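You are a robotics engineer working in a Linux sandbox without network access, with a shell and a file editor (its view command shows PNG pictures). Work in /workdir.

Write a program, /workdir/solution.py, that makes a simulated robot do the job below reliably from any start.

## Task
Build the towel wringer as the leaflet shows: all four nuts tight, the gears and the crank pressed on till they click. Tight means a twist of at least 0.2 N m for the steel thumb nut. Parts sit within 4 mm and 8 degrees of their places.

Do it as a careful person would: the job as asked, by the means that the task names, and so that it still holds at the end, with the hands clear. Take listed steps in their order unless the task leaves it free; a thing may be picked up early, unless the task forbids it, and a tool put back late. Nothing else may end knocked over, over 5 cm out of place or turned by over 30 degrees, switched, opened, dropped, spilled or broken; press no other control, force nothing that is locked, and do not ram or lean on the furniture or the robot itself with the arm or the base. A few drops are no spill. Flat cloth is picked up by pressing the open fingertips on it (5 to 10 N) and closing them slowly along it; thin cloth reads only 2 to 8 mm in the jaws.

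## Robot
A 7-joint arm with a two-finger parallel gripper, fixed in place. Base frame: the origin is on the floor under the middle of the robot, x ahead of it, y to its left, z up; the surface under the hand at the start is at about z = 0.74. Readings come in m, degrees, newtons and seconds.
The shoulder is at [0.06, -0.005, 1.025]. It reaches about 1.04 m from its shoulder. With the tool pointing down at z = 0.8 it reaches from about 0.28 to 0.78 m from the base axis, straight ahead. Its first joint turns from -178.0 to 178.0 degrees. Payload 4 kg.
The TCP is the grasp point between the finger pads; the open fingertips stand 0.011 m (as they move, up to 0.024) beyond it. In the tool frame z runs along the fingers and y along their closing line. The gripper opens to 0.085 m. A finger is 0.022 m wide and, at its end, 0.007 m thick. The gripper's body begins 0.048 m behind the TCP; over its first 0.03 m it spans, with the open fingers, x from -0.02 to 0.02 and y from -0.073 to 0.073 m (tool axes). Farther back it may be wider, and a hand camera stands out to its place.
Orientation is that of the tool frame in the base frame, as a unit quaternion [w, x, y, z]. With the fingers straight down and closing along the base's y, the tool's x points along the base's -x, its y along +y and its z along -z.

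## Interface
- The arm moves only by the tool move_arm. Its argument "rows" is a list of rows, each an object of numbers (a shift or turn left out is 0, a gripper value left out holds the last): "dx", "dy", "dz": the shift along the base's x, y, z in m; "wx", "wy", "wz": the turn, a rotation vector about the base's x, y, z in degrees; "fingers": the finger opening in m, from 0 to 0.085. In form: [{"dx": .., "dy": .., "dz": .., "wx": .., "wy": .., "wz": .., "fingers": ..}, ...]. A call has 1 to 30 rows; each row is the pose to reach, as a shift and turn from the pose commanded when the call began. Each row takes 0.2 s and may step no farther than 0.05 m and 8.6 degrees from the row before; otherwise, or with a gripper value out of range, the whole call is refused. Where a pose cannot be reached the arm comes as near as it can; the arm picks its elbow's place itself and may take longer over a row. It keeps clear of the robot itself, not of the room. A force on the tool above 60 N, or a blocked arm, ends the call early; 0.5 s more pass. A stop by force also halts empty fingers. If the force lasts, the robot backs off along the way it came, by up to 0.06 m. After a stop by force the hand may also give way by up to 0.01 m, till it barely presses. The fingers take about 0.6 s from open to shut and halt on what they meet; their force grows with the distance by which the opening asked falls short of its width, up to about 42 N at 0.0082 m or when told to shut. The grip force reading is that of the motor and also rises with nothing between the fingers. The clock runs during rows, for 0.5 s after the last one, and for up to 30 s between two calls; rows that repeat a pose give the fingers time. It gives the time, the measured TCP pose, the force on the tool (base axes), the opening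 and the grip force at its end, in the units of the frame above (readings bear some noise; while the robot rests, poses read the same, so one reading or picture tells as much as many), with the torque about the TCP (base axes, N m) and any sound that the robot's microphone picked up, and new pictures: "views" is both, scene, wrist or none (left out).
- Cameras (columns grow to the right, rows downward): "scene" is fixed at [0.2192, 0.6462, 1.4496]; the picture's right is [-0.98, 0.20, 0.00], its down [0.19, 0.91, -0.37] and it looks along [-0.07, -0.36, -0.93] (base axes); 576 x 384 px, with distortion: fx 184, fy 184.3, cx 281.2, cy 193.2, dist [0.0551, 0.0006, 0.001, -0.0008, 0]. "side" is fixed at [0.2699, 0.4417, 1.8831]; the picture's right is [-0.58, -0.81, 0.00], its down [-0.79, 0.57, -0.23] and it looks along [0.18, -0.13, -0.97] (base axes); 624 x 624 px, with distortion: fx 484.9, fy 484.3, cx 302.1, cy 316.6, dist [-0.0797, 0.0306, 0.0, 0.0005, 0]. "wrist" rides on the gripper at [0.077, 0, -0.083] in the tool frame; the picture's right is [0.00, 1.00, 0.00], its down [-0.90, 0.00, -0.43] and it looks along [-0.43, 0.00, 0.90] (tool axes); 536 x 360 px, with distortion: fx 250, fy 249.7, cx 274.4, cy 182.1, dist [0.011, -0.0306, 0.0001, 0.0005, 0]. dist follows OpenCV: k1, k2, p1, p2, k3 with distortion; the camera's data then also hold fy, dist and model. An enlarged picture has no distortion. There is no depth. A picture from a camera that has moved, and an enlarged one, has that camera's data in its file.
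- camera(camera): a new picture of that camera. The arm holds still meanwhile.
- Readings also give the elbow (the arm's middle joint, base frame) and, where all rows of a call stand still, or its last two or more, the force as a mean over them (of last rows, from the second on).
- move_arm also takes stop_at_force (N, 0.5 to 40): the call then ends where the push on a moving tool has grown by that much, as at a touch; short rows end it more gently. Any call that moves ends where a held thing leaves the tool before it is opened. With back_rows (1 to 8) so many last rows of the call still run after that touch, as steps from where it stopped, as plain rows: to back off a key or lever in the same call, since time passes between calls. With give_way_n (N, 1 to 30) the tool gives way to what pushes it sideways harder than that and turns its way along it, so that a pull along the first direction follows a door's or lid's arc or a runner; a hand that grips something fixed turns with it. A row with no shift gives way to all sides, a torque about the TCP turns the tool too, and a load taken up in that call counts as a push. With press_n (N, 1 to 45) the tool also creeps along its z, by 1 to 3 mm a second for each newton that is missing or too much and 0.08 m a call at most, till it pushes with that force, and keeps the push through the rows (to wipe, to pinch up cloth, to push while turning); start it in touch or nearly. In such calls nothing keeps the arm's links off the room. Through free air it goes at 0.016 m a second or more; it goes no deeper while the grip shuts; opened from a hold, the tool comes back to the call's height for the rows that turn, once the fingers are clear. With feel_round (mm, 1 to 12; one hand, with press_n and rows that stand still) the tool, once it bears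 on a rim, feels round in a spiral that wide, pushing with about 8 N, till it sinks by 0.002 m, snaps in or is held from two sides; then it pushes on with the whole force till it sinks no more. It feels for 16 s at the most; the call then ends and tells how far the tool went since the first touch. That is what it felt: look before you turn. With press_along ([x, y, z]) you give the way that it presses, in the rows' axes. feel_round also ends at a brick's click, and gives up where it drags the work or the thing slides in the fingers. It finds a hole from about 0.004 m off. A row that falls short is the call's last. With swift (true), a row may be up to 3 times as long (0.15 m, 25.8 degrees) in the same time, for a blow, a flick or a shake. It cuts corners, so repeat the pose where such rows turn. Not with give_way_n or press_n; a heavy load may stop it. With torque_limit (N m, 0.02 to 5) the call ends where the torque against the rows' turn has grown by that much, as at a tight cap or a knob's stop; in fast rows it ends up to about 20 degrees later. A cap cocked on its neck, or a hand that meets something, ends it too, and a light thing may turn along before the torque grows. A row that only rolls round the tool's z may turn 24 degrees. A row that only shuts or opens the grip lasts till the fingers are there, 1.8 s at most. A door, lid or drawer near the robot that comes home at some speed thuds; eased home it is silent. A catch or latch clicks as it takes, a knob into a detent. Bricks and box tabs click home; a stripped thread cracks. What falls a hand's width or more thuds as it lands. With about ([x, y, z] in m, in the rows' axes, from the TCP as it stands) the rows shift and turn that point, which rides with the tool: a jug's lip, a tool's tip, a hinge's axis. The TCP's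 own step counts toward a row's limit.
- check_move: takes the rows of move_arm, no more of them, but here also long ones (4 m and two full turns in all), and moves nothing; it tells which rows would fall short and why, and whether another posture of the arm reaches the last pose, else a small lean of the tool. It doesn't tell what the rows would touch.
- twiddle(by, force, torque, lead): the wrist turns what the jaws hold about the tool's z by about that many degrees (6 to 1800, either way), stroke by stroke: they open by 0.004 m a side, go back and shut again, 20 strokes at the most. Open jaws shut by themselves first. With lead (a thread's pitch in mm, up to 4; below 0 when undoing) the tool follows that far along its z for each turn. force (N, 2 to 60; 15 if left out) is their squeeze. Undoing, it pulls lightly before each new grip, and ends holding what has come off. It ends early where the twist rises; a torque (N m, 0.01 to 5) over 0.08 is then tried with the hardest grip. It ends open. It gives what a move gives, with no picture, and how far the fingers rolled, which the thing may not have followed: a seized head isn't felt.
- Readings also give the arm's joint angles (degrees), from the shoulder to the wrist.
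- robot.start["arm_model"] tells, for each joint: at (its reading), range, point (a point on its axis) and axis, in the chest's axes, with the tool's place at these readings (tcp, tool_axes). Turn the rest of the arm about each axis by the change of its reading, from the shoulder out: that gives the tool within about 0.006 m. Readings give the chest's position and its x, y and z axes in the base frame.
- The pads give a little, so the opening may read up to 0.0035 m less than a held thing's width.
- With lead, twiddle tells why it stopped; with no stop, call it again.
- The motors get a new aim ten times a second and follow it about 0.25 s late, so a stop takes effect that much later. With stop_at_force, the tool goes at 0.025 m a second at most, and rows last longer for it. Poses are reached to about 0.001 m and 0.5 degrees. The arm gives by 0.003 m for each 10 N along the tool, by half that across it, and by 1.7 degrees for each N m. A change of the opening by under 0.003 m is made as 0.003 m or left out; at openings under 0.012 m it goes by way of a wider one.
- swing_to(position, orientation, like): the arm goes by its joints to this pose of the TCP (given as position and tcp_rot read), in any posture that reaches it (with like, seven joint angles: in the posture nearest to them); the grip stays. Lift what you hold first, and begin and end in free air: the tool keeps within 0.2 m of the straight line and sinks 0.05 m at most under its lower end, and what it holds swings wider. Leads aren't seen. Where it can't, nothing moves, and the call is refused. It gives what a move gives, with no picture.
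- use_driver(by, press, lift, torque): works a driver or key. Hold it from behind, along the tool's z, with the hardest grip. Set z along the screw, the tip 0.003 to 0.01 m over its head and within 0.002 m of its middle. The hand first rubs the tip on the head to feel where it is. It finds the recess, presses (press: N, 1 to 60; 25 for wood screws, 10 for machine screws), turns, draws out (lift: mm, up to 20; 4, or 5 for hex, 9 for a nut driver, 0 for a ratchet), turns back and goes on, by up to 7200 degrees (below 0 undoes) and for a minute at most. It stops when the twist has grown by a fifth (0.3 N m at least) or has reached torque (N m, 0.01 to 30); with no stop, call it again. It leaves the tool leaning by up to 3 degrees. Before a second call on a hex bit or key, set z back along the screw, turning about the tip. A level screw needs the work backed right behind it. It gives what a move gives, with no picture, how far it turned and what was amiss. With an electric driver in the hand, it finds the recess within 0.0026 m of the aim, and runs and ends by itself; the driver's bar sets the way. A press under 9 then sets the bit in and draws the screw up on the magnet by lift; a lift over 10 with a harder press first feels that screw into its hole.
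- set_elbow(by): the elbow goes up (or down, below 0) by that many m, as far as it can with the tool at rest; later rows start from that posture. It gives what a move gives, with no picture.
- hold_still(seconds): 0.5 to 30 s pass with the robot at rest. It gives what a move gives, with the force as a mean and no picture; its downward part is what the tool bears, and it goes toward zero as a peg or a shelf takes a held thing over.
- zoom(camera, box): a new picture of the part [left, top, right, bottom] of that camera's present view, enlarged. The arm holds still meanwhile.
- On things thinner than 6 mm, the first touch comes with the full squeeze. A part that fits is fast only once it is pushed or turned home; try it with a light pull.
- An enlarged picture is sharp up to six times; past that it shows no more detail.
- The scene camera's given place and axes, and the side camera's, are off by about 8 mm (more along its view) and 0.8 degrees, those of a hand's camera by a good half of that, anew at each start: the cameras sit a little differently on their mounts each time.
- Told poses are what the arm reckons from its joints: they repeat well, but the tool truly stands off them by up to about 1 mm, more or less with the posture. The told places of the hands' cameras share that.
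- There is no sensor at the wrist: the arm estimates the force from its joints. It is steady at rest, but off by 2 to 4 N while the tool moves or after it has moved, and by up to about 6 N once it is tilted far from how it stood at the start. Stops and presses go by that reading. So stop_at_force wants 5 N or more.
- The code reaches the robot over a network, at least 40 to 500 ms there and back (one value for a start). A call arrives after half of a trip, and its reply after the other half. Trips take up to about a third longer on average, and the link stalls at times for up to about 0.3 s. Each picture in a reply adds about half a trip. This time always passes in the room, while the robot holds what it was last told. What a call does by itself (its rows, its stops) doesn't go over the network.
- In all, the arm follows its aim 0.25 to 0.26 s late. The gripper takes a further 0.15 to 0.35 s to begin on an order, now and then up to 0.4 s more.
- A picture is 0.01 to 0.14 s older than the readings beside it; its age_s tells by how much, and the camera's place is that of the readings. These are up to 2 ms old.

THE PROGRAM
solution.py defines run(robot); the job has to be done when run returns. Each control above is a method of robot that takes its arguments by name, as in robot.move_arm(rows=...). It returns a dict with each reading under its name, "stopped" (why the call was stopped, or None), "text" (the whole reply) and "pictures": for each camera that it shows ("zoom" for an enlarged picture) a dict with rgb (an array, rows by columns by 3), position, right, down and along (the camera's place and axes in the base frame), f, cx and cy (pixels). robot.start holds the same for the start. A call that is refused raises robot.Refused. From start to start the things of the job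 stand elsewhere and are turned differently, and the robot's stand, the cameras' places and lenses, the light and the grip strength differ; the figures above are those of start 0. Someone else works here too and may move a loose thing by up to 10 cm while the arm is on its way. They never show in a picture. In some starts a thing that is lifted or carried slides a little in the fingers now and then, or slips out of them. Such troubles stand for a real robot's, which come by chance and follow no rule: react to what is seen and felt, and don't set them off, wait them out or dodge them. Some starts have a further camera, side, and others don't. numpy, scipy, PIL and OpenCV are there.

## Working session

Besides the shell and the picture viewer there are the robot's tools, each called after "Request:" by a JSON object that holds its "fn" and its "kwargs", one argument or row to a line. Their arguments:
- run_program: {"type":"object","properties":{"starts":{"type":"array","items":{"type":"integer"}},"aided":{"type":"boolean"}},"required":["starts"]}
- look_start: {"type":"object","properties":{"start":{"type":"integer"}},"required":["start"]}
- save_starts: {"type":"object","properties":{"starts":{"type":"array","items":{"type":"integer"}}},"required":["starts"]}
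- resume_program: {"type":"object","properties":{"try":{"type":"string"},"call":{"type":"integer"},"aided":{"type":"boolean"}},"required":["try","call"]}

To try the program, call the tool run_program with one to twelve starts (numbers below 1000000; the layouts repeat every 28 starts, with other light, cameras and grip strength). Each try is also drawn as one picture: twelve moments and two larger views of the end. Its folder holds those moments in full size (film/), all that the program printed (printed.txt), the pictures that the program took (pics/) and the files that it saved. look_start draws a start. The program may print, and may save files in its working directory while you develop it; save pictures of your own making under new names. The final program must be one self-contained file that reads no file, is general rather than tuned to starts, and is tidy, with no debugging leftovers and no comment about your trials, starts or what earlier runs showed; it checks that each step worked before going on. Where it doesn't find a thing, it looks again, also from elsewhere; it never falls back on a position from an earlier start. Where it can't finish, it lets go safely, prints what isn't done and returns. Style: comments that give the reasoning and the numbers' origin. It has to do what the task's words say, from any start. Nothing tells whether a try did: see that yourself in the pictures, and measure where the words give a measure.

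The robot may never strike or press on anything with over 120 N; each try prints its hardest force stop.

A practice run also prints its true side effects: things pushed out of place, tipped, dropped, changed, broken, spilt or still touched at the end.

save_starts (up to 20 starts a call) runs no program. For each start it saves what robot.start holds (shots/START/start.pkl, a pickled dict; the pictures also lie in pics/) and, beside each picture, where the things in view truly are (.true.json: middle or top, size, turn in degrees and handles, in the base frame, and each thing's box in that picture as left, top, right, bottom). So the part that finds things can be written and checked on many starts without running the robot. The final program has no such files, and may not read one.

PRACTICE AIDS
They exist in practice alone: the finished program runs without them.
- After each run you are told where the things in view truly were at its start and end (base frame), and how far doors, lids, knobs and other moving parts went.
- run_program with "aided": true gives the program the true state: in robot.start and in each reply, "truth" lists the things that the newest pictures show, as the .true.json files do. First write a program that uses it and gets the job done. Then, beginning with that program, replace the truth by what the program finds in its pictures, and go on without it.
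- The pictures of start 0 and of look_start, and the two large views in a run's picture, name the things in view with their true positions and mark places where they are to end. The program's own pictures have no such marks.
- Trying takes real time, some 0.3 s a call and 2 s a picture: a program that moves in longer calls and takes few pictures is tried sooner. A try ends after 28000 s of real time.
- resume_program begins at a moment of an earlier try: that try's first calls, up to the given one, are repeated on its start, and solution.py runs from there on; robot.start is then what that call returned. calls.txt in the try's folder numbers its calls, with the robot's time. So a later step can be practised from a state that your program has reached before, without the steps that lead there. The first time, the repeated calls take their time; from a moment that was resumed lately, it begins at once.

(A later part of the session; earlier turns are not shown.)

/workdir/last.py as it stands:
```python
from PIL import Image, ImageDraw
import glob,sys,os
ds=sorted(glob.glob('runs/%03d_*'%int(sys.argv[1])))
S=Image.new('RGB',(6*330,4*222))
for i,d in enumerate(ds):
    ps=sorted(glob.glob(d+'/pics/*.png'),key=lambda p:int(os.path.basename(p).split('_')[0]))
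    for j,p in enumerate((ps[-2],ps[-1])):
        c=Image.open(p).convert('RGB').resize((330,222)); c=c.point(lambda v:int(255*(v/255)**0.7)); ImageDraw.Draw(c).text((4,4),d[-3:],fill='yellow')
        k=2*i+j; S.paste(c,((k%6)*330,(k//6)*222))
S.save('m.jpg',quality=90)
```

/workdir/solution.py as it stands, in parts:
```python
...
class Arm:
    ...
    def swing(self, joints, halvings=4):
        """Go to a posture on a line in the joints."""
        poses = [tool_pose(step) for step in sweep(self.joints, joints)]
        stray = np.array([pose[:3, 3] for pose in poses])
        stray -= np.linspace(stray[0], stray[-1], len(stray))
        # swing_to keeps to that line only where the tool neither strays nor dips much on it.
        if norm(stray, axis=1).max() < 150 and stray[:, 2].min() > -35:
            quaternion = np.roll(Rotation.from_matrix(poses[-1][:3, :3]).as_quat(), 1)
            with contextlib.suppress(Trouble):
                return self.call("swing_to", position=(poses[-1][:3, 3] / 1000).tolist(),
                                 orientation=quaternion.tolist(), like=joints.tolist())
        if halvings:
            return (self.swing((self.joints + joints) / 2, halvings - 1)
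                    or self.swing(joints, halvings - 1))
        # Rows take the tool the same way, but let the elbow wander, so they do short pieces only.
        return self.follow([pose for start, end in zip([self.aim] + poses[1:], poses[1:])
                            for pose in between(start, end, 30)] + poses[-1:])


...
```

Request:
{"fn": "run_program", "kwargs": {
  "starts": [220,221,222,223,224,225,226,227,228,229,230,231]
}}

```text
start 220: the program ran to its end; ended at 1933 s after 812 calls; force stops 0; side effects: none; picture: runs/073_start220/film.png
truly, at the start (base frame, m): wringer frame middle [0.617, 0.221, 0.841], turned 5.0 degrees; drip pan middle [0.42, 0.155, 0.751], turned -95.0 degrees; bearing block middle [0.85, 0.017, 0.753], turned 79.0 degrees; pressure saddle middle [0.695, 0.06, 0.752], turned -30.0 degrees; coil spring middle [0.606, 0.074, 0.753], turned -156.0 degrees; bearing block middle [0.538, -0.069, 0.753], turned 95.0 degrees; pressure saddle middle [0.348, -0.065, 0.752], turned -136.0 degrees; coil spring middle [0.396, -0.13, 0.753], turned 4.0 degrees; lower roller middle [0.397, 0.559, 0.768], turned 173.0 degrees; upper roller middle [0.478, 0.557, 0.768], turned 172.0 degrees; feed board middle [0.644, 0.508, 0.762], turned -88.0 degrees; feed board middle [0.72, 0.51, 0.762], turned -88.0 degrees; bridge middle [0.643, -0.093, 0.762], turned -84.0 degrees; steel thumb nut middle [0.446, -0.275, 0.747], turned -123.0 degrees; steel thumb nut middle [0.502, -0.279, 0.747], turned -160.0 degrees; steel thumb nut middle [0.497, 0.096, 0.747], turned 179.0 degrees
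truly, at the end (base frame, m): wringer frame middle [0.558, 0.243, 0.841], turned -11.0 degrees; drip pan middle [0.559, 0.244, 0.763], turned -11.0 degrees; bearing block middle [0.657, 0.224, 0.818], turned 169.0 degrees; pressure saddle middle [0.46, 0.263, 0.89], turned -11.0 degrees; coil spring middle [0.461, 0.263, 0.905], turned -166.0 degrees; bearing block middle [0.461, 0.263, 0.818], turned 169.0 degrees; pressure saddle middle [0.656, 0.223, 0.89], turned 169.0 degrees; coil spring middle [0.656, 0.224, 0.905], turned -69.0 degrees; lower roller middle [0.545, 0.247, 0.823], turned 79.0 degrees; upper roller middle [0.554, 0.243, 0.866], turned 79.0 degrees; feed board middle [0.546, 0.178, 0.839], turned 169.0 degrees; feed board middle [0.572, 0.308, 0.839], turned 168.0 degrees; bridge middle [0.558, 0.243, 0.924], turned -11.0 degrees; steel thumb nut middle [0.466, 0.29, 0.935], turned -95.0 degrees; steel thumb nut middle [0.455, 0.235, 0.935], turned -154.0 degrees; steel thumb nut middle [0.662, 0.251, 0.935], turned 136.0 degrees
The wringer is built.

start 221: the program ran to its end; ended at 2096 s after 787 calls; force stops 0; side effects: none; picture: runs/073_start221/film.png
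truly, at the start (base frame, m): wringer frame middle [0.573, 0.187, 0.841], turned -91.0 degrees; drip pan middle [0.4, 0.236, 0.751], turned -108.0 degrees; bearing block middle [0.477, -0.14, 0.753], turned -39.0 degrees; pressure saddle middle [0.431, 0.051, 0.752], turned -115.0 degrees; coil spring middle [0.739, -0.053, 0.753], turned -159.0 degrees; bearing block middle [0.73, 0.205, 0.753], turned 110.0 degrees; pressure saddle middle [0.396, -0.109, 0.752], turned 29.0 degrees; coil spring middle [0.514, 0.019, 0.753], turned -81.0 degrees; lower roller middle [0.369, 0.507, 0.768], turned -174.0 degrees; upper roller middle [0.448, 0.524, 0.768], turned -174.0 degrees; feed board middle [0.639, 0.511, 0.762], turned -57.0 degrees; feed board middle [0.703, 0.553, 0.762], turned -57.0 degrees; bridge middle [0.636, -0.077, 0.762], turned -92.0 degrees; steel thumb nut middle [0.712, 0.05, 0.747], turned 84.0 degrees; steel thumb nut middle [0.672, -0.291, 0.747], turned 163.0 degrees; steel thumb nut middle [0.736, -0.105, 0.747], turned -4.0 degrees
truly, at the end (base frame, m): wringer frame middle [0.573, 0.188, 0.841], turned -91.0 degrees; drip pan middle [0.573, 0.189, 0.763], turned 89.0 degrees; bearing block middle [0.571, 0.088, 0.818], turned -91.0 degrees; pressure saddle middle [0.575, 0.288, 0.89], turned -91.0 degrees; coil spring middle [0.57, 0.088, 0.905], turned -170.0 degrees; bearing block middle [0.575, 0.288, 0.818], turned 89.0 degrees; pressure saddle middle [0.571, 0.088, 0.89], turned 89.0 degrees; coil spring middle [0.575, 0.288, 0.905], turned 169.0 degrees; lower roller middle [0.572, 0.174, 0.823], turned 179.0 degrees; upper roller middle [0.574, 0.183, 0.866], turned 179.0 degrees; feed board middle [0.64, 0.186, 0.839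], turned -91.0 degrees; feed board middle [0.507, 0.189, 0.839], turned 89.0 degrees; bridge middle [0.574, 0.188, 0.924], turned 89.0 degrees; steel thumb nut middle [0.599, 0.087, 0.935], turned 54.0 degrees; steel thumb nut middle [0.543, 0.088, 0.935], turned -163.0 degrees; steel thumb nut middle [0.603, 0.287, 0.935], turned -15.0 degrees
The wringer is built.

start 222: the program ran to its end; ended at 1923 s after 826 calls; force stops 0; side effects: none; picture: runs/073_start222/film.png
truly, at the start (base frame, m): wringer frame middle [0.503, 0.093, 0.841], turned -92.0 degrees; drip pan middle [0.352, 0.093, 0.751], turned -87.0 degrees; bearing block middle [0.546, -0.446, 0.753], turned -106.0 degrees; pressure saddle middle [0.331, -0.244, 0.752], turned -72.0 degrees; coil spring middle [0.485, -0.069, 0.753], turned 155.0 degrees; bearing block middle [0.412, -0.097, 0.753], turned 33.0 degrees; pressure saddle middle [0.475, -0.403, 0.752], turned -67.0 degrees; coil spring middle [0.307, -0.387, 0.753], turned -80.0 degrees; lower roller middle [0.35, 0.385, 0.768], turned 161.0 degrees; upper roller middle [0.429, 0.367, 0.768], turned 160.0 degrees; feed board middle [0.537, 0.37, 0.762], turned -90.0 degrees; feed board middle [0.613, 0.37, 0.762], turned -90.0 degrees; bridge middle [0.645, -0.269, 0.762], turned -94.0 degrees; steel thumb nut middle [0.555, -0.139, 0.747], turned 75.0 degrees; steel thumb nut middle [0.459, -0.187, 0.747], turned 35.0 degrees; steel thumb nut middle [0.315, -0.045, 0.747], turned 164.0 degrees
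truly, at the end (base frame, m): wringer frame middle [0.503, 0.093, 0.841], turned -92.0 degrees; drip pan middle [0.504, 0.092, 0.763], turned -92.0 degrees; bearing block middle [0.499, -0.007, 0.818], turned -92.0 degrees; pressure saddle middle [0.507, 0.193, 0.89], turned -92.0 degrees; coil spring middle [0.506, 0.193, 0.905], turned 23.0 degrees; bearing block middle [0.506, 0.193, 0.818], turned 88.0 degrees; pressure saddle middle [0.499, -0.007, 0.89], turned -92.0 degrees; coil spring middle [0.498, -0.007, 0.905], turned -52.0 degrees; lower roller middle [0.502, 0.079, 0.823], turned 178.0 degrees; upper roller middle [0.503, 0.088, 0.866], turned 178.0 degrees; feed board middle [0.569, 0.09, 0.839], turned -92.0 degrees; feed board middle [0.437, 0.094, 0.839], turned -92.0 degrees; bridge middle [0.503, 0.092, 0.924], turned 88.0 degrees; steel thumb nut middle [0.471, -0.006, 0.935], turned 47.0 degrees; steel thumb nut middle [0.535, 0.191, 0.935], turned 93.0 degrees; steel thumb nut middle [0.479, 0.194, 0.935], turned -110.0 degrees
Trying again: it was no longer where it had been seen.
The wringer is built.

start 223: the program ran to its end; ended at 1840 s after 804 calls; force stops 0; side effects: none; picture: runs/073_start223/film.png
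truly, at the start (base frame, m): wringer frame middle [0.518, 0.196, 0.841], turned -94.0 degrees; drip pan middle [0.33, 0.254, 0.751], turned -77.0 degrees; bearing block middle [0.417, 0.019, 0.753], turned -172.0 degrees; pressure saddle middle [0.485, -0.173, 0.752], turned 153.0 degrees; coil spring middle [0.354, -0.041, 0.753], turned -31.0 degrees; bearing block middle [0.36, 0.101, 0.753], turned -136.0 degrees; pressure saddle middle [0.685, 0.143, 0.752], turned 12.0 degrees; coil spring middle [0.319, 0.027, 0.753], turned 11.0 degrees; lower roller middle [0.338, 0.509, 0.768], turned -164.0 degrees; upper roller middle [0.413, 0.539, 0.768], turned -165.0 degrees; feed board middle [0.595, 0.553, 0.762], turned -99.0 degrees; feed board middle [0.67, 0.541, 0.762], turned -99.0 degrees; bridge middle [0.631, -0.088, 0.762], turned -79.0 degrees; steel thumb nut middle [0.453, -0.093, 0.747], turned 69.0 degrees; steel thumb nut middle [0.332, -0.103, 0.747], turned -144.0 degrees; steel thumb nut middle [0.306, -0.279, 0.747], turned -44.0 degrees
truly, at the end (base frame, m): wringer frame middle [0.518, 0.196, 0.841], turned -94.0 degrees; drip pan middle [0.518, 0.196, 0.763], turned 85.0 degrees; bearing block middle [0.511, 0.097, 0.818], turned -94.0 degrees; pressure saddle middle [0.525, 0.296, 0.89], turned 86.0 degrees; coil spring middle [0.511, 0.097, 0.905], turned -36.0 degrees; bearing block middle [0.524, 0.296, 0.818], turned -94.0 degrees; pressure saddle middle [0.511, 0.097, 0.89], turned -94.0 degrees; coil spring middle [0.525, 0.296, 0.905], turned 167.0 degrees; lower roller middle [0.517, 0.183, 0.823], turned 176.0 degrees; upper roller middle [0.518, 0.191, 0.866], turned 176.0 degrees; feed board middle [0.584, 0.192, 0.839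], turned -94.0 degrees; feed board middle [0.451, 0.2, 0.839], turned -94.0 degrees; bridge middle [0.518, 0.196, 0.924], turned 86.0 degrees; steel thumb nut middle [0.539, 0.094, 0.935], turned 66.0 degrees; steel thumb nut middle [0.497, 0.298, 0.935], turned -141.0 degrees; steel thumb nut middle [0.553, 0.294, 0.935], turned -11.0 degrees
Trying again: it was no longer where it had been seen.
The wringer is built.

start 224: the program ran to its end; ended at 2033 s after 847 calls; force stops 0; side effects: none; picture: runs/073_start224/film.png
truly, at the start (base frame, m): wringer frame middle [0.519, 0.271, 0.841], turned -86.0 degrees; drip pan middle [0.367, 0.27, 0.751], turned -93.0 degrees; bearing block middle [0.7, 0.202, 0.753], turned -109.0 degrees; pressure saddle middle [0.469, -0.231, 0.752], turned -8.0 degrees; coil spring middle [0.813, 0.032, 0.753], turned -100.0 degrees; bearing block middle [0.567, -0.268, 0.753], turned 157.0 degrees; pressure saddle middle [0.545, -0.018, 0.752], turned -16.0 degrees; coil spring middle [0.44, -0.183, 0.753], turned 49.0 degrees; lower roller middle [0.4, 0.602, 0.768], turned 167.0 degrees; upper roller middle [0.48, 0.591, 0.768], turned 166.0 degrees; feed board middle [0.581, 0.591, 0.762], turned -93.0 degrees; feed board middle [0.657, 0.587, 0.762], turned -93.0 degrees; bridge middle [0.665, -0.05, 0.762], turned -90.0 degrees; steel thumb nut middle [0.46, -0.055, 0.747], turned 31.0 degrees; steel thumb nut middle [0.724, 0.028, 0.747], turned 6.0 degrees; steel thumb nut middle [0.411, 0.021, 0.747], turned 117.0 degrees
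truly, at the end (base frame, m): wringer frame middle [0.519, 0.271, 0.841], turned -86.0 degrees; drip pan middle [0.519, 0.27, 0.763], turned 93.0 degrees; bearing block middle [0.512, 0.371, 0.818], turned -86.0 degrees; pressure saddle middle [0.513, 0.371, 0.89], turned 94.0 degrees; coil spring middle [0.513, 0.371, 0.905], turned 116.0 degrees; bearing block middle [0.526, 0.171, 0.818], turned -86.0 degrees; pressure saddle middle [0.527, 0.171, 0.89], turned -86.0 degrees; coil spring middle [0.526, 0.172, 0.905], turned 124.0 degrees; lower roller middle [0.52, 0.257, 0.823], turned -176.0 degrees; upper roller middle [0.52, 0.266, 0.866], turned -176.0 degrees; feed board middle [0.586, 0.276, 0.839], turned -86.0 degrees; feed board middle [0.454, 0.267, 0.839], turned -86.0 degrees; bridge middle [0.52, 0.27, 0.924], turned 94.0 degrees; steel thumb nut middle [0.54, 0.372, 0.935], turned 63.0 degrees; steel thumb nut middle [0.554, 0.173, 0.935], turned -19.0 degrees; steel thumb nut middle [0.484, 0.369, 0.935], turned 138.0 degrees
Trying again: a move through free air ended early (stopped in row 4: the held thing left the tool; the commanded pose is now the measured one).
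Trying again: a move through free air ended early (the held thing left the tool; the commanded pose is now the measured one).
Trying again: a move through free air ended early (stopped in row 5: the held thing left the tool; the commanded pose is now the measured one).
The wringer is built.

start 225: the program ran to its end; ended at 2019 s after 881 calls; force stops 0; side effects: none; picture: runs/073_start225/film.png
truly, at the start (base frame, m): wringer frame middle [0.653, 0.197, 0.841], turned -100.0 degrees; drip pan middle [0.443, 0.13, 0.751], turned 92.0 degrees; bearing block middle [0.447, -0.086, 0.753], turned 38.0 degrees; pressure saddle middle [0.544, -0.209, 0.752], turned -74.0 degrees; coil spring middle [0.505, 0.118, 0.753], turned 175.0 degrees; bearing block middle [0.525, -0.165, 0.753], turned -99.0 degrees; pressure saddle middle [0.718, -0.267, 0.752], turned -70.0 degrees; coil spring middle [0.36, -0.096, 0.753], turned 146.0 degrees; lower roller middle [0.436, 0.471, 0.768], turned -177.0 degrees; upper roller middle [0.516, 0.483, 0.768], turned -178.0 degrees; feed board middle [0.656, 0.473, 0.762], turned -72.0 degrees; feed board middle [0.728, 0.497, 0.762], turned -72.0 degrees; bridge middle [0.675, -0.105, 0.762], turned -86.0 degrees; steel thumb nut middle [0.496, -0.02, 0.747], turned -152.0 degrees; steel thumb nut middle [0.558, -0.016, 0.747], turned -68.0 degrees; steel thumb nut middle [0.509, -0.086, 0.747], turned -120.0 degrees
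truly, at the end (base frame, m): wringer frame middle [0.622, 0.209, 0.841], turned -83.0 degrees; drip pan middle [0.621, 0.209, 0.763], turned 97.0 degrees; bearing block middle [0.633, 0.11, 0.818], turned 97.0 degrees; pressure saddle middle [0.633, 0.11, 0.89], turned -83.0 degrees; coil spring middle [0.609, 0.308, 0.905], turned 111.0 degrees; bearing block middle [0.61, 0.308, 0.818], turned -83.0 degrees; pressure saddle middle [0.61, 0.308, 0.89], turned -83.0 degrees; coil spring middle [0.632, 0.109, 0.905], turned 153.0 degrees; lower roller middle [0.623, 0.195, 0.823], turned -173.0 degrees; upper roller middle [0.622, 0.204, 0.866], turned -174.0 degrees; feed board middle [0.688, 0.217, 0.839], turned -83.0 degrees; feed board middle [0.557, 0.202, 0.839], turned -83.0 degrees; bridge middle [0.622, 0.209, 0.924], turned 96.0 degrees; steel thumb nut middle [0.582, 0.305, 0.935], turned -117.0 degrees; steel thumb nut middle [0.605, 0.106, 0.935], turned -59.0 degrees; steel thumb nut middle [0.638, 0.311, 0.935], turned -76.0 degrees
Trying again: it is not in its place.
Trying again: it was no longer where it had been seen.
The wringer is built.

start 226: the program ran to its end; ended at 2195 s after 847 calls; force stops 0; side effects: none; picture: runs/073_start226/film.png
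truly, at the start (base frame, m): wringer frame middle [0.301, 0.555, 0.841], turned -45.0 degrees; drip pan middle [0.199, 0.414, 0.751], turned 160.0 degrees; bearing block middle [0.718, 0.194, 0.753], turned -61.0 degrees; pressure saddle middle [0.559, 0.214, 0.752], turned -8.0 degrees; coil spring middle [0.5, 0.386, 0.753], turned -23.0 degrees; bearing block middle [0.399, 0.415, 0.753], turned -123.0 degrees; pressure saddle middle [0.78, 0.331, 0.752], turned 167.0 degrees; coil spring middle [0.307, 0.256, 0.753], turned -116.0 degrees; lower roller middle [-0.004, 0.651, 0.768], turned -146.0 degrees; upper roller middle [0.058, 0.702, 0.768], turned -147.0 degrees; feed board middle [0.138, 0.823, 0.762], turned -63.0 degrees; feed board middle [0.206, 0.857, 0.762], turned -63.0 degrees; bridge middle [0.6, 0.456, 0.762], turned -53.0 degrees; steel thumb nut middle [0.426, 0.63, 0.747], turned 48.0 degrees; steel thumb nut middle [0.469, 0.428, 0.747], turned -69.0 degrees; steel thumb nut middle [0.6, 0.274, 0.747], turned -35.0 degrees
truly, at the end (base frame, m): wringer frame middle [0.291, 0.55, 0.841], turned -40.0 degrees; drip pan middle [0.291, 0.549, 0.763], turned 140.0 degrees; bearing block middle [0.368, 0.486, 0.818], turned -40.0 degrees; pressure saddle middle [0.368, 0.487, 0.89], turned -40.0 degrees; coil spring middle [0.367, 0.487, 0.905], turned 28.0 degrees; bearing block middle [0.214, 0.615, 0.818], turned -40.0 degrees; pressure saddle middle [0.215, 0.615, 0.89], turned 140.0 degrees; coil spring middle [0.214, 0.615, 0.905], turned 63.0 degrees; lower roller middle [0.301, 0.541, 0.823], turned -130.0 degrees; upper roller middle [0.295, 0.548, 0.866], turned -130.0 degrees; feed board middle [0.333, 0.602, 0.839], turned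 -40.0 degrees; feed board middle [0.249, 0.5, 0.839], turned -40.0 degrees; bridge middle [0.291, 0.55, 0.924], turned -40.0 degrees; steel thumb nut middle [0.197, 0.593, 0.935], turned -78.0 degrees; steel thumb nut middle [0.35, 0.464, 0.935], turned -53.0 degrees; steel thumb nut middle [0.386, 0.507, 0.935], turned -35.0 degrees
The wringer is built.

start 227: the program ran to its end; ended at 2469 s after 901 calls; force stops 0; side effects: none; picture: runs/073_start227/film.png
truly, at the start (base frame, m): wringer frame middle [0.662, -0.239, 0.841], turned 148.0 degrees; drip pan middle [0.444, -0.145, 0.751], turned 63.0 degrees; bearing block middle [0.657, -0.472, 0.753], turned 62.0 degrees; pressure saddle middle [0.478, -0.356, 0.752], turned 35.0 degrees; coil spring middle [0.268, -0.53, 0.753], turned 114.0 degrees; bearing block middle [0.417, -0.392, 0.753], turned 55.0 degrees; pressure saddle middle [0.356, -0.268, 0.752], turned -144.0 degrees; coil spring middle [0.614, -0.435, 0.753], turned 0.0 degrees; lower roller middle [0.698, 0.117, 0.768], turned 135.0 degrees; upper roller middle [0.761, 0.067, 0.768], turned 135.0 degrees; feed board middle [0.89, -0.04, 0.762], turned -111.0 degrees; feed board middle [0.961, -0.066, 0.762], turned -111.0 degrees; bridge middle [0.47, -0.535, 0.762], turned -116.0 degrees; steel thumb nut middle [0.305, -0.468, 0.747], turned 179.0 degrees; steel thumb nut middle [0.455, -0.264, 0.747], turned 103.0 degrees; steel thumb nut middle [0.318, -0.689, 0.747], turned 121.0 degrees
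truly, at the end (base frame, m): wringer frame middle [0.587, -0.148, 0.841], turned 128.0 degrees; drip pan middle [0.588, -0.148, 0.763], turned -52.0 degrees; bearing block middle [0.649, -0.227, 0.818], turned 128.0 degrees; pressure saddle middle [0.527, -0.069, 0.89], turned 128.0 degrees; coil spring middle [0.527, -0.068, 0.905], turned -159.0 degrees; bearing block middle [0.526, -0.069, 0.818], turned 128.0 degrees; pressure saddle middle [0.648, -0.227, 0.89], turned -53.0 degrees; coil spring middle [0.648, -0.227, 0.905], turned 94.0 degrees; lower roller middle [0.579, -0.137, 0.823], turned 38.0 degrees; upper roller middle [0.584, -0.145, 0.866], turned 38.0 degrees; feed board middle [0.536, -0.188, 0.839], turned -52.0 degrees; feed board middle [0.64, -0.108, 0.839], turned 128.0 degrees; bridge middle [0.587, -0.147, 0.924], turned -52.0 degrees; steel thumb nut middle [0.504, -0.086, 0.935], turned -126.0 degrees; steel thumb nut middle [0.548, -0.052, 0.935], turned 87.0 degrees; steel thumb nut middle [0.67, -0.21, 0.935], turned 134.0 degrees
Trying again: it was no longer where it had been seen.
The wringer is built.

start 228: the program ran to its end; ended at 2023 s after 898 calls; force stops 0; side effects: none; picture: runs/073_start228/film.png
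truly, at the start (base frame, m): wringer frame middle [0.655, -0.26, 0.841], turned 28.0 degrees; drip pan middle [0.502, -0.145, 0.751], turned 58.0 degrees; bearing block middle [0.399, -0.387, 0.753], turned -122.0 degrees; pressure saddle middle [0.296, -0.331, 0.752], turned -129.0 degrees; coil spring middle [0.239, -0.497, 0.753], turned 84.0 degrees; bearing block middle [0.206, -0.435, 0.753], turned -148.0 degrees; pressure saddle middle [0.31, -0.661, 0.752], turned -14.0 degrees; coil spring middle [0.404, -0.309, 0.753], turned 96.0 degrees; lower roller middle [0.685, 0.089, 0.768], turned 136.0 degrees; upper roller middle [0.749, 0.04, 0.768], turned 136.0 degrees; feed board middle [0.884, -0.023, 0.762], turned -141.0 degrees; feed board middle [0.932, -0.082, 0.762], turned -141.0 degrees; bridge middle [0.437, -0.554, 0.762], turned -135.0 degrees; steel thumb nut middle [0.344, -0.368, 0.747], turned -140.0 degrees; steel thumb nut middle [0.524, -0.578, 0.747], turned -101.0 degrees; steel thumb nut middle [0.44, -0.26, 0.747], turned -172.0 degrees
truly, at the end (base frame, m): wringer frame middle [0.573, -0.246, 0.841], turned 28.0 degrees; drip pan middle [0.574, -0.245, 0.763], turned 28.0 degrees; bearing block middle [0.486, -0.294, 0.818], turned -152.0 degrees; pressure saddle middle [0.486, -0.294, 0.89], turned -152.0 degrees; coil spring middle [0.485, -0.293, 0.905], turned 152.0 degrees; bearing block middle [0.662, -0.198, 0.818], turned -151.0 degrees; pressure saddle middle [0.662, -0.198, 0.89], turned 28.0 degrees; coil spring middle [0.662, -0.198, 0.905], turned -25.0 degrees; lower roller middle [0.562, -0.252, 0.823], turned 119.0 degrees; upper roller middle [0.57, -0.249, 0.866], turned 118.0 degrees; feed board middle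 [0.606, -0.304, 0.839], turned -151.0 degrees; feed board middle [0.541, -0.189, 0.839], turned -151.0 degrees; bridge middle [0.573, -0.247, 0.924], turned -152.0 degrees; steel thumb nut middle [0.499, -0.318, 0.935], turned -159.0 degrees; steel thumb nut middle [0.675, -0.223, 0.935], turned -109.0 degrees; steel thumb nut middle [0.472, -0.269, 0.935], turned -127.0 degrees
The wringer is built.

start 229: the program ran to its end; ended at 2281 s after 905 calls; force stops 0; side effects: none; picture: runs/073_start229/film.png
truly, at the start (base frame, m): wringer frame middle [0.397, 0.479, 0.841], turned -75.0 degrees; drip pan middle [0.247, 0.3, 0.751], turned -57.0 degrees; bearing block middle [0.546, 0.233, 0.753], turned -80.0 degrees; pressure saddle middle [0.396, 0.158, 0.752], turned -152.0 degrees; coil spring middle [0.746, 0.093, 0.753], turned -20.0 degrees; bearing block middle [0.749, 0.158, 0.753], turned 163.0 degrees; pressure saddle middle [0.469, 0.167, 0.752], turned -3.0 degrees; coil spring middle [0.572, 0.197, 0.753], turned -41.0 degrees; lower roller middle [0.034, 0.523, 0.768], turned -136.0 degrees; upper roller middle [0.085, 0.585, 0.768], turned -136.0 degrees; feed board middle [0.19, 0.719, 0.762], turned -57.0 degrees; feed board middle [0.254, 0.76, 0.762], turned -57.0 degrees; bridge middle [0.643, 0.313, 0.762], turned -42.0 degrees; steel thumb nut middle [0.439, 0.22, 0.747], turned -121.0 degrees; steel thumb nut middle [0.6, 0.407, 0.747], turned 174.0 degrees; steel thumb nut middle [0.486, 0.293, 0.747], turned -150.0 degrees
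truly, at the end (base frame, m): wringer frame middle [0.375, 0.479, 0.841], turned -65.0 degrees; drip pan middle [0.375, 0.478, 0.763], turned 116.0 degrees; bearing block middle [0.332, 0.569, 0.818], turned -65.0 degrees; pressure saddle middle [0.332, 0.569, 0.89], turned -64.0 degrees; coil spring middle [0.332, 0.569, 0.905], turned 65.0 degrees; bearing block middle [0.418, 0.389, 0.818], turned 115.0 degrees; pressure saddle middle [0.418, 0.388, 0.89], turned -65.0 degrees; coil spring middle [0.418, 0.389, 0.905], turned 4.0 degrees; lower roller middle [0.381, 0.466, 0.823], turned -154.0 degrees; upper roller middle [0.378, 0.475, 0.866], turned -155.0 degrees; feed board middle [0.315, 0.45, 0.839], turned -65.0 degrees; feed board middle [0.435, 0.507, 0.839], turned -65.0 degrees; bridge middle [0.376, 0.479, 0.924], turned 115.0 degrees; steel thumb nut middle [0.358, 0.581, 0.935], turned -125.0 degrees; steel thumb nut middle [0.307, 0.557, 0.935], turned 157.0 degrees; steel thumb nut middle [0.443, 0.4, 0.935], turned -134.0 degrees
Trying again: it is not in its place.
The wringer is built.

start 230: the program ran to its end; ended at 2338 s after 955 calls; force stops 0; side effects: none; picture: runs/073_start230/film.png
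truly, at the start (base frame, m): wringer frame middle [0.374, 0.548, 0.841], turned -136.0 degrees; drip pan middle [0.238, 0.365, 0.751], turned -52.0 degrees; bearing block middle [0.746, 0.169, 0.753], turned -115.0 degrees; pressure saddle middle [0.611, 0.236, 0.752], turned -115.0 degrees; coil spring middle [0.422, 0.293, 0.753], turned 151.0 degrees; bearing block middle [0.495, 0.148, 0.753], turned 151.0 degrees; pressure saddle middle [0.483, 0.353, 0.752], turned -94.0 degrees; coil spring middle [0.384, 0.213, 0.753], turned -148.0 degrees; lower roller middle [0.035, 0.628, 0.768], turned -117.0 degrees; upper roller middle [0.065, 0.703, 0.768], turned -118.0 degrees; feed board middle [0.235, 0.742, 0.762], turned -26.0 degrees; feed board middle [0.269, 0.81, 0.762], turned -26.0 degrees; bridge middle [0.624, 0.369, 0.762], turned -44.0 degrees; steel thumb nut middle [0.569, 0.293, 0.747], turned 146.0 degrees; steel thumb nut middle [0.665, 0.599, 0.747], turned 69.0 degrees; steel thumb nut middle [0.391, 0.339, 0.747], turned 5.0 degrees
truly, at the end (base frame, m): wringer frame middle [0.341, 0.373, 0.841], turned -85.0 degrees; drip pan middle [0.342, 0.374, 0.763], turned -85.0 degrees; bearing block middle [0.332, 0.474, 0.818], turned -85.0 degrees; pressure saddle middle [0.351, 0.274, 0.89], turned -85.0 degrees; coil spring middle [0.351, 0.275, 0.905], turned 156.0 degrees; bearing block middle [0.35, 0.274, 0.818], turned 95.0 degrees; pressure saddle middle [0.333, 0.474, 0.89], turned -85.0 degrees; coil spring middle [0.333, 0.473, 0.905], turned -103.0 degrees; lower roller middle [0.342, 0.36, 0.823], turned -175.0 degrees; upper roller middle [0.343, 0.369, 0.866], turned -175.0 degrees; feed board middle [0.408, 0.38, 0.839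], turned -85.0 degrees; feed board middle [0.275, 0.368, 0.839], turned 95.0 degrees; bridge middle [0.342, 0.374, 0.924], turned -85.0 degrees; steel thumb nut middle [0.378, 0.276, 0.935], turned 123.0 degrees; steel thumb nut middle [0.305, 0.471, 0.935], turned 119.0 degrees; steel thumb nut middle [0.322, 0.271, 0.935], turned -92.0 degrees
Trying again: it was no longer where it had been seen.
The wringer is built.

start 231: the program ran to its end; ended at 1935 s after 797 calls; force stops 0; side effects: none; picture: runs/073_start231/film.png
truly, at the start (base frame, m): wringer frame middle [0.618, 0.182, 0.841], turned 138.0 degrees; drip pan middle [0.389, 0.216, 0.751], turned -88.0 degrees; bearing block middle [0.339, -0.212, 0.753], turned 21.0 degrees; pressure saddle middle [0.562, -0.083, 0.752], turned -85.0 degrees; coil spring middle [0.472, -0.124, 0.753], turned 109.0 degrees; bearing block middle [0.734, -0.025, 0.753], turned 6.0 degrees; pressure saddle middle [0.629, -0.003, 0.752], turned 111.0 degrees; coil spring middle [0.381, -0.275, 0.753], turned -33.0 degrees; lower roller middle [0.431, 0.487, 0.768], turned -179.0 degrees; upper roller middle [0.511, 0.496, 0.768], turned -180.0 degrees; feed board middle [0.632, 0.482, 0.762], turned -79.0 degrees; feed board middle [0.707, 0.497, 0.762], turned -79.0 degrees; bridge middle [0.665, -0.15, 0.762], turned -90.0 degrees; steel thumb nut middle [0.396, -0.363, 0.747], turned -149.0 degrees; steel thumb nut middle [0.536, -0.037, 0.747], turned 35.0 degrees; steel thumb nut middle [0.36, -0.16, 0.747], turned 78.0 degrees
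truly, at the end (base frame, m): wringer frame middle [0.601, 0.187, 0.841], turned 143.0 degrees; drip pan middle [0.602, 0.187, 0.763], turned -37.0 degrees; bearing block middle [0.522, 0.247, 0.818], turned 143.0 degrees; pressure saddle middle [0.522, 0.247, 0.89], turned -37.0 degrees; coil spring middle [0.521, 0.247, 0.905], turned -168.0 degrees; bearing block middle [0.681, 0.126, 0.818], turned 143.0 degrees; pressure saddle middle [0.681, 0.127, 0.89], turned 143.0 degrees; coil spring middle [0.681, 0.126, 0.905], turned 50.0 degrees; lower roller middle [0.59, 0.195, 0.823], turned 53.0 degrees; upper roller middle [0.598, 0.19, 0.866], turned -127.0 degrees; feed board middle [0.562, 0.134, 0.839], turned 143.0 degrees; feed board middle [0.642, 0.239, 0.839], turned 142.0 degrees; bridge middle [0.601, 0.187, 0.924], turned -37.0 degrees; steel thumb nut middle [0.504, 0.225, 0.935], turned -67.0 degrees; steel thumb nut middle [0.538, 0.27, 0.935], turned 79.0 degrees; steel thumb nut middle [0.698, 0.149, 0.935], turned 54.0 degrees
The wringer is built.
```

```bash
cd /workdir && cp solution.py solution_073.py && cp -r src src_073 && python last.py 73; for s in 225 229; do echo == $s; awk '{print $4}' runs/073_start$s/calls.txt | sed 's/move_arm/m/;s/swing_to/s/;s/zoom/z/;s/camera/C/;s/twiddle/T/' | tr -d '\n' | fold -w 100; echo; ls runs/073_start$s/pics/*.png | wc -l; done
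```

```text
== 225
CmsCsCsCszzzszzzszzzszzzszzzsCmCmCsCmCmCsCmCmCsCszszzzzzzzzzmzzzzzzmzzzzzsszzszzzzzzszzzzszmzmszmmzm
mmCzmsmmCzmCzmmmmmzmmsmmmmmmmmmmmsmzmmzmmmCzmCzmCzmmmmCzmCzmmmmmzmmsmmmmmmmmmmmmsmCmCmmmmmmmsCmCmCzz
mCzzmszmmzmmmzmsmmzmzmmmmmmmsmzmmsmzmmzmmmzmsmmzmzmmmmmmmsmzmszmmzmmmCzmsmmCzmCzmmmmmmzmmsmzmmzmmmCz
msmmCzmCzmmmmmmzmmsmzmmmmzmmsmzmmzmmmCzmsmmCzmCzmmmmmmzmmsmzmmzmmmCzmsmmCzmCzmmmmmmzmmsmzmmzmmmzmsmm
zmzmmmmmzmmsmzmmzmmmzmsmmzmzmmmmmzmsmzmmzmmmzmsmmzmzmmmmmmmzmmsmzmmzmmmzmsmmzmzmmmmmmzmmsmzmmzmmmCzm
smCzmCzmmmmmmzmsmzmmzmmmzmsmzmzmmmmmzmzmmmmmmmmmmmmmmmmmmmmmmmmmmmmmTmmmzmzmmmmsmzmmzmmmzmsmzmzmmmmm
zmzmmmmmmmmmmmmmmmmmmmmmmmmmmmmmTmmmzmzmmmsmzmmzmmmzmsmzmzmmmmmzmzmmmmmmmmmmmmmmmmmmmmmmmmmmTmmmzmzm
mmsmzmmzmmmzmsmzmzmmmmmzmzmmmmmmmmmmmmmmmmmmmmmmmmmmTmmmzmzmmmmsmzmmzmmmzmsmmzmzmmmmmmmmmzmmsmzmmzmm
mCmCzmzmszmmzmmmzmsmmzmzmmmmmmmzmsszmmzmmmzmsmmmmmzmmssmzmmzmmmzmssmmzmzmmmmmmzms
246
== 229
CmsCsCszzzszzzszzzszzzszzzsCmCmCsCmCmCsCmCmCsCmzszzzszzzszzszzzzszzzszmzzzmzzmzmzszszzsCmCsCmCsCmCmC
sCmCmzzzmzzszszmsmzmmzmmmCzmsmmCzmCzmmmmmzmmsmmmmmmmmmmmmsmzmmzmmmCzmCzmCzmmmmmmmmzmmsmmmmmmmmmmmmsm
CmCmmmmmmsCmCmCzzmCzzmszmmzmmmzmsmmzmzmmmmmmmsmzmmsmzmmzmmmzmsmmzmzmmmmmmmsmzmmsmzmmzmmmCzmsmmCzmCzm
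mmmmmzmmsmzmmzmmmCzmsmmCzmCzmmmmmmzmmsmzmmzmmmCzmsmmCzmCzmmmmmmzmmsmzmmzmmmCzmsmmCzmCzmmmmmmzmmsmzmm
zmmmzmsmmzmzmmmmmzmmsmzmmzmmmzmsmmzmzmmmmmzmsmzmmzmmmzmmzmzmmmmmzmmsmzmmzmmmzmsmmzmzmmmmmzmmsmzmmzmm
mCzmsmCzmCzmmmmmmzmsmzmmzmmmzmsmzmzmmmmmzmzmmmmmmmmmmmmmmmmmmmmmmmmmmmmmTmmmzmzmmmsmzmmzmmmzmsmzmzmm
mmmzmzmmmmmmmmmmmmmmmmmmmmmmmmmmmmmTmmmzmzmmmmmssmzmmzmmmzmsmzmzmmmmmzmzmmmmmmmmmmmmmmmmmmmmmmmmmmmm
mTmmmzmzmsmCmCmCsCmCmCsCmCmCsCzmzmszmmzmmmzmsmzmzmmmmmzmzmmmmmmmmmmmmmmmmmmmmmmmmmmmmmTmmmzmzmmmmsmz
mmzmmmzmssmmzmzmmmmmmmmmzmmssmzmmzmmmzmssmmzmzmmmmmmmzmszmmzmmmzmssmmmmmzmmssmzmmzmmmzmssmmzmzmmmmmm
mzmss
253
```

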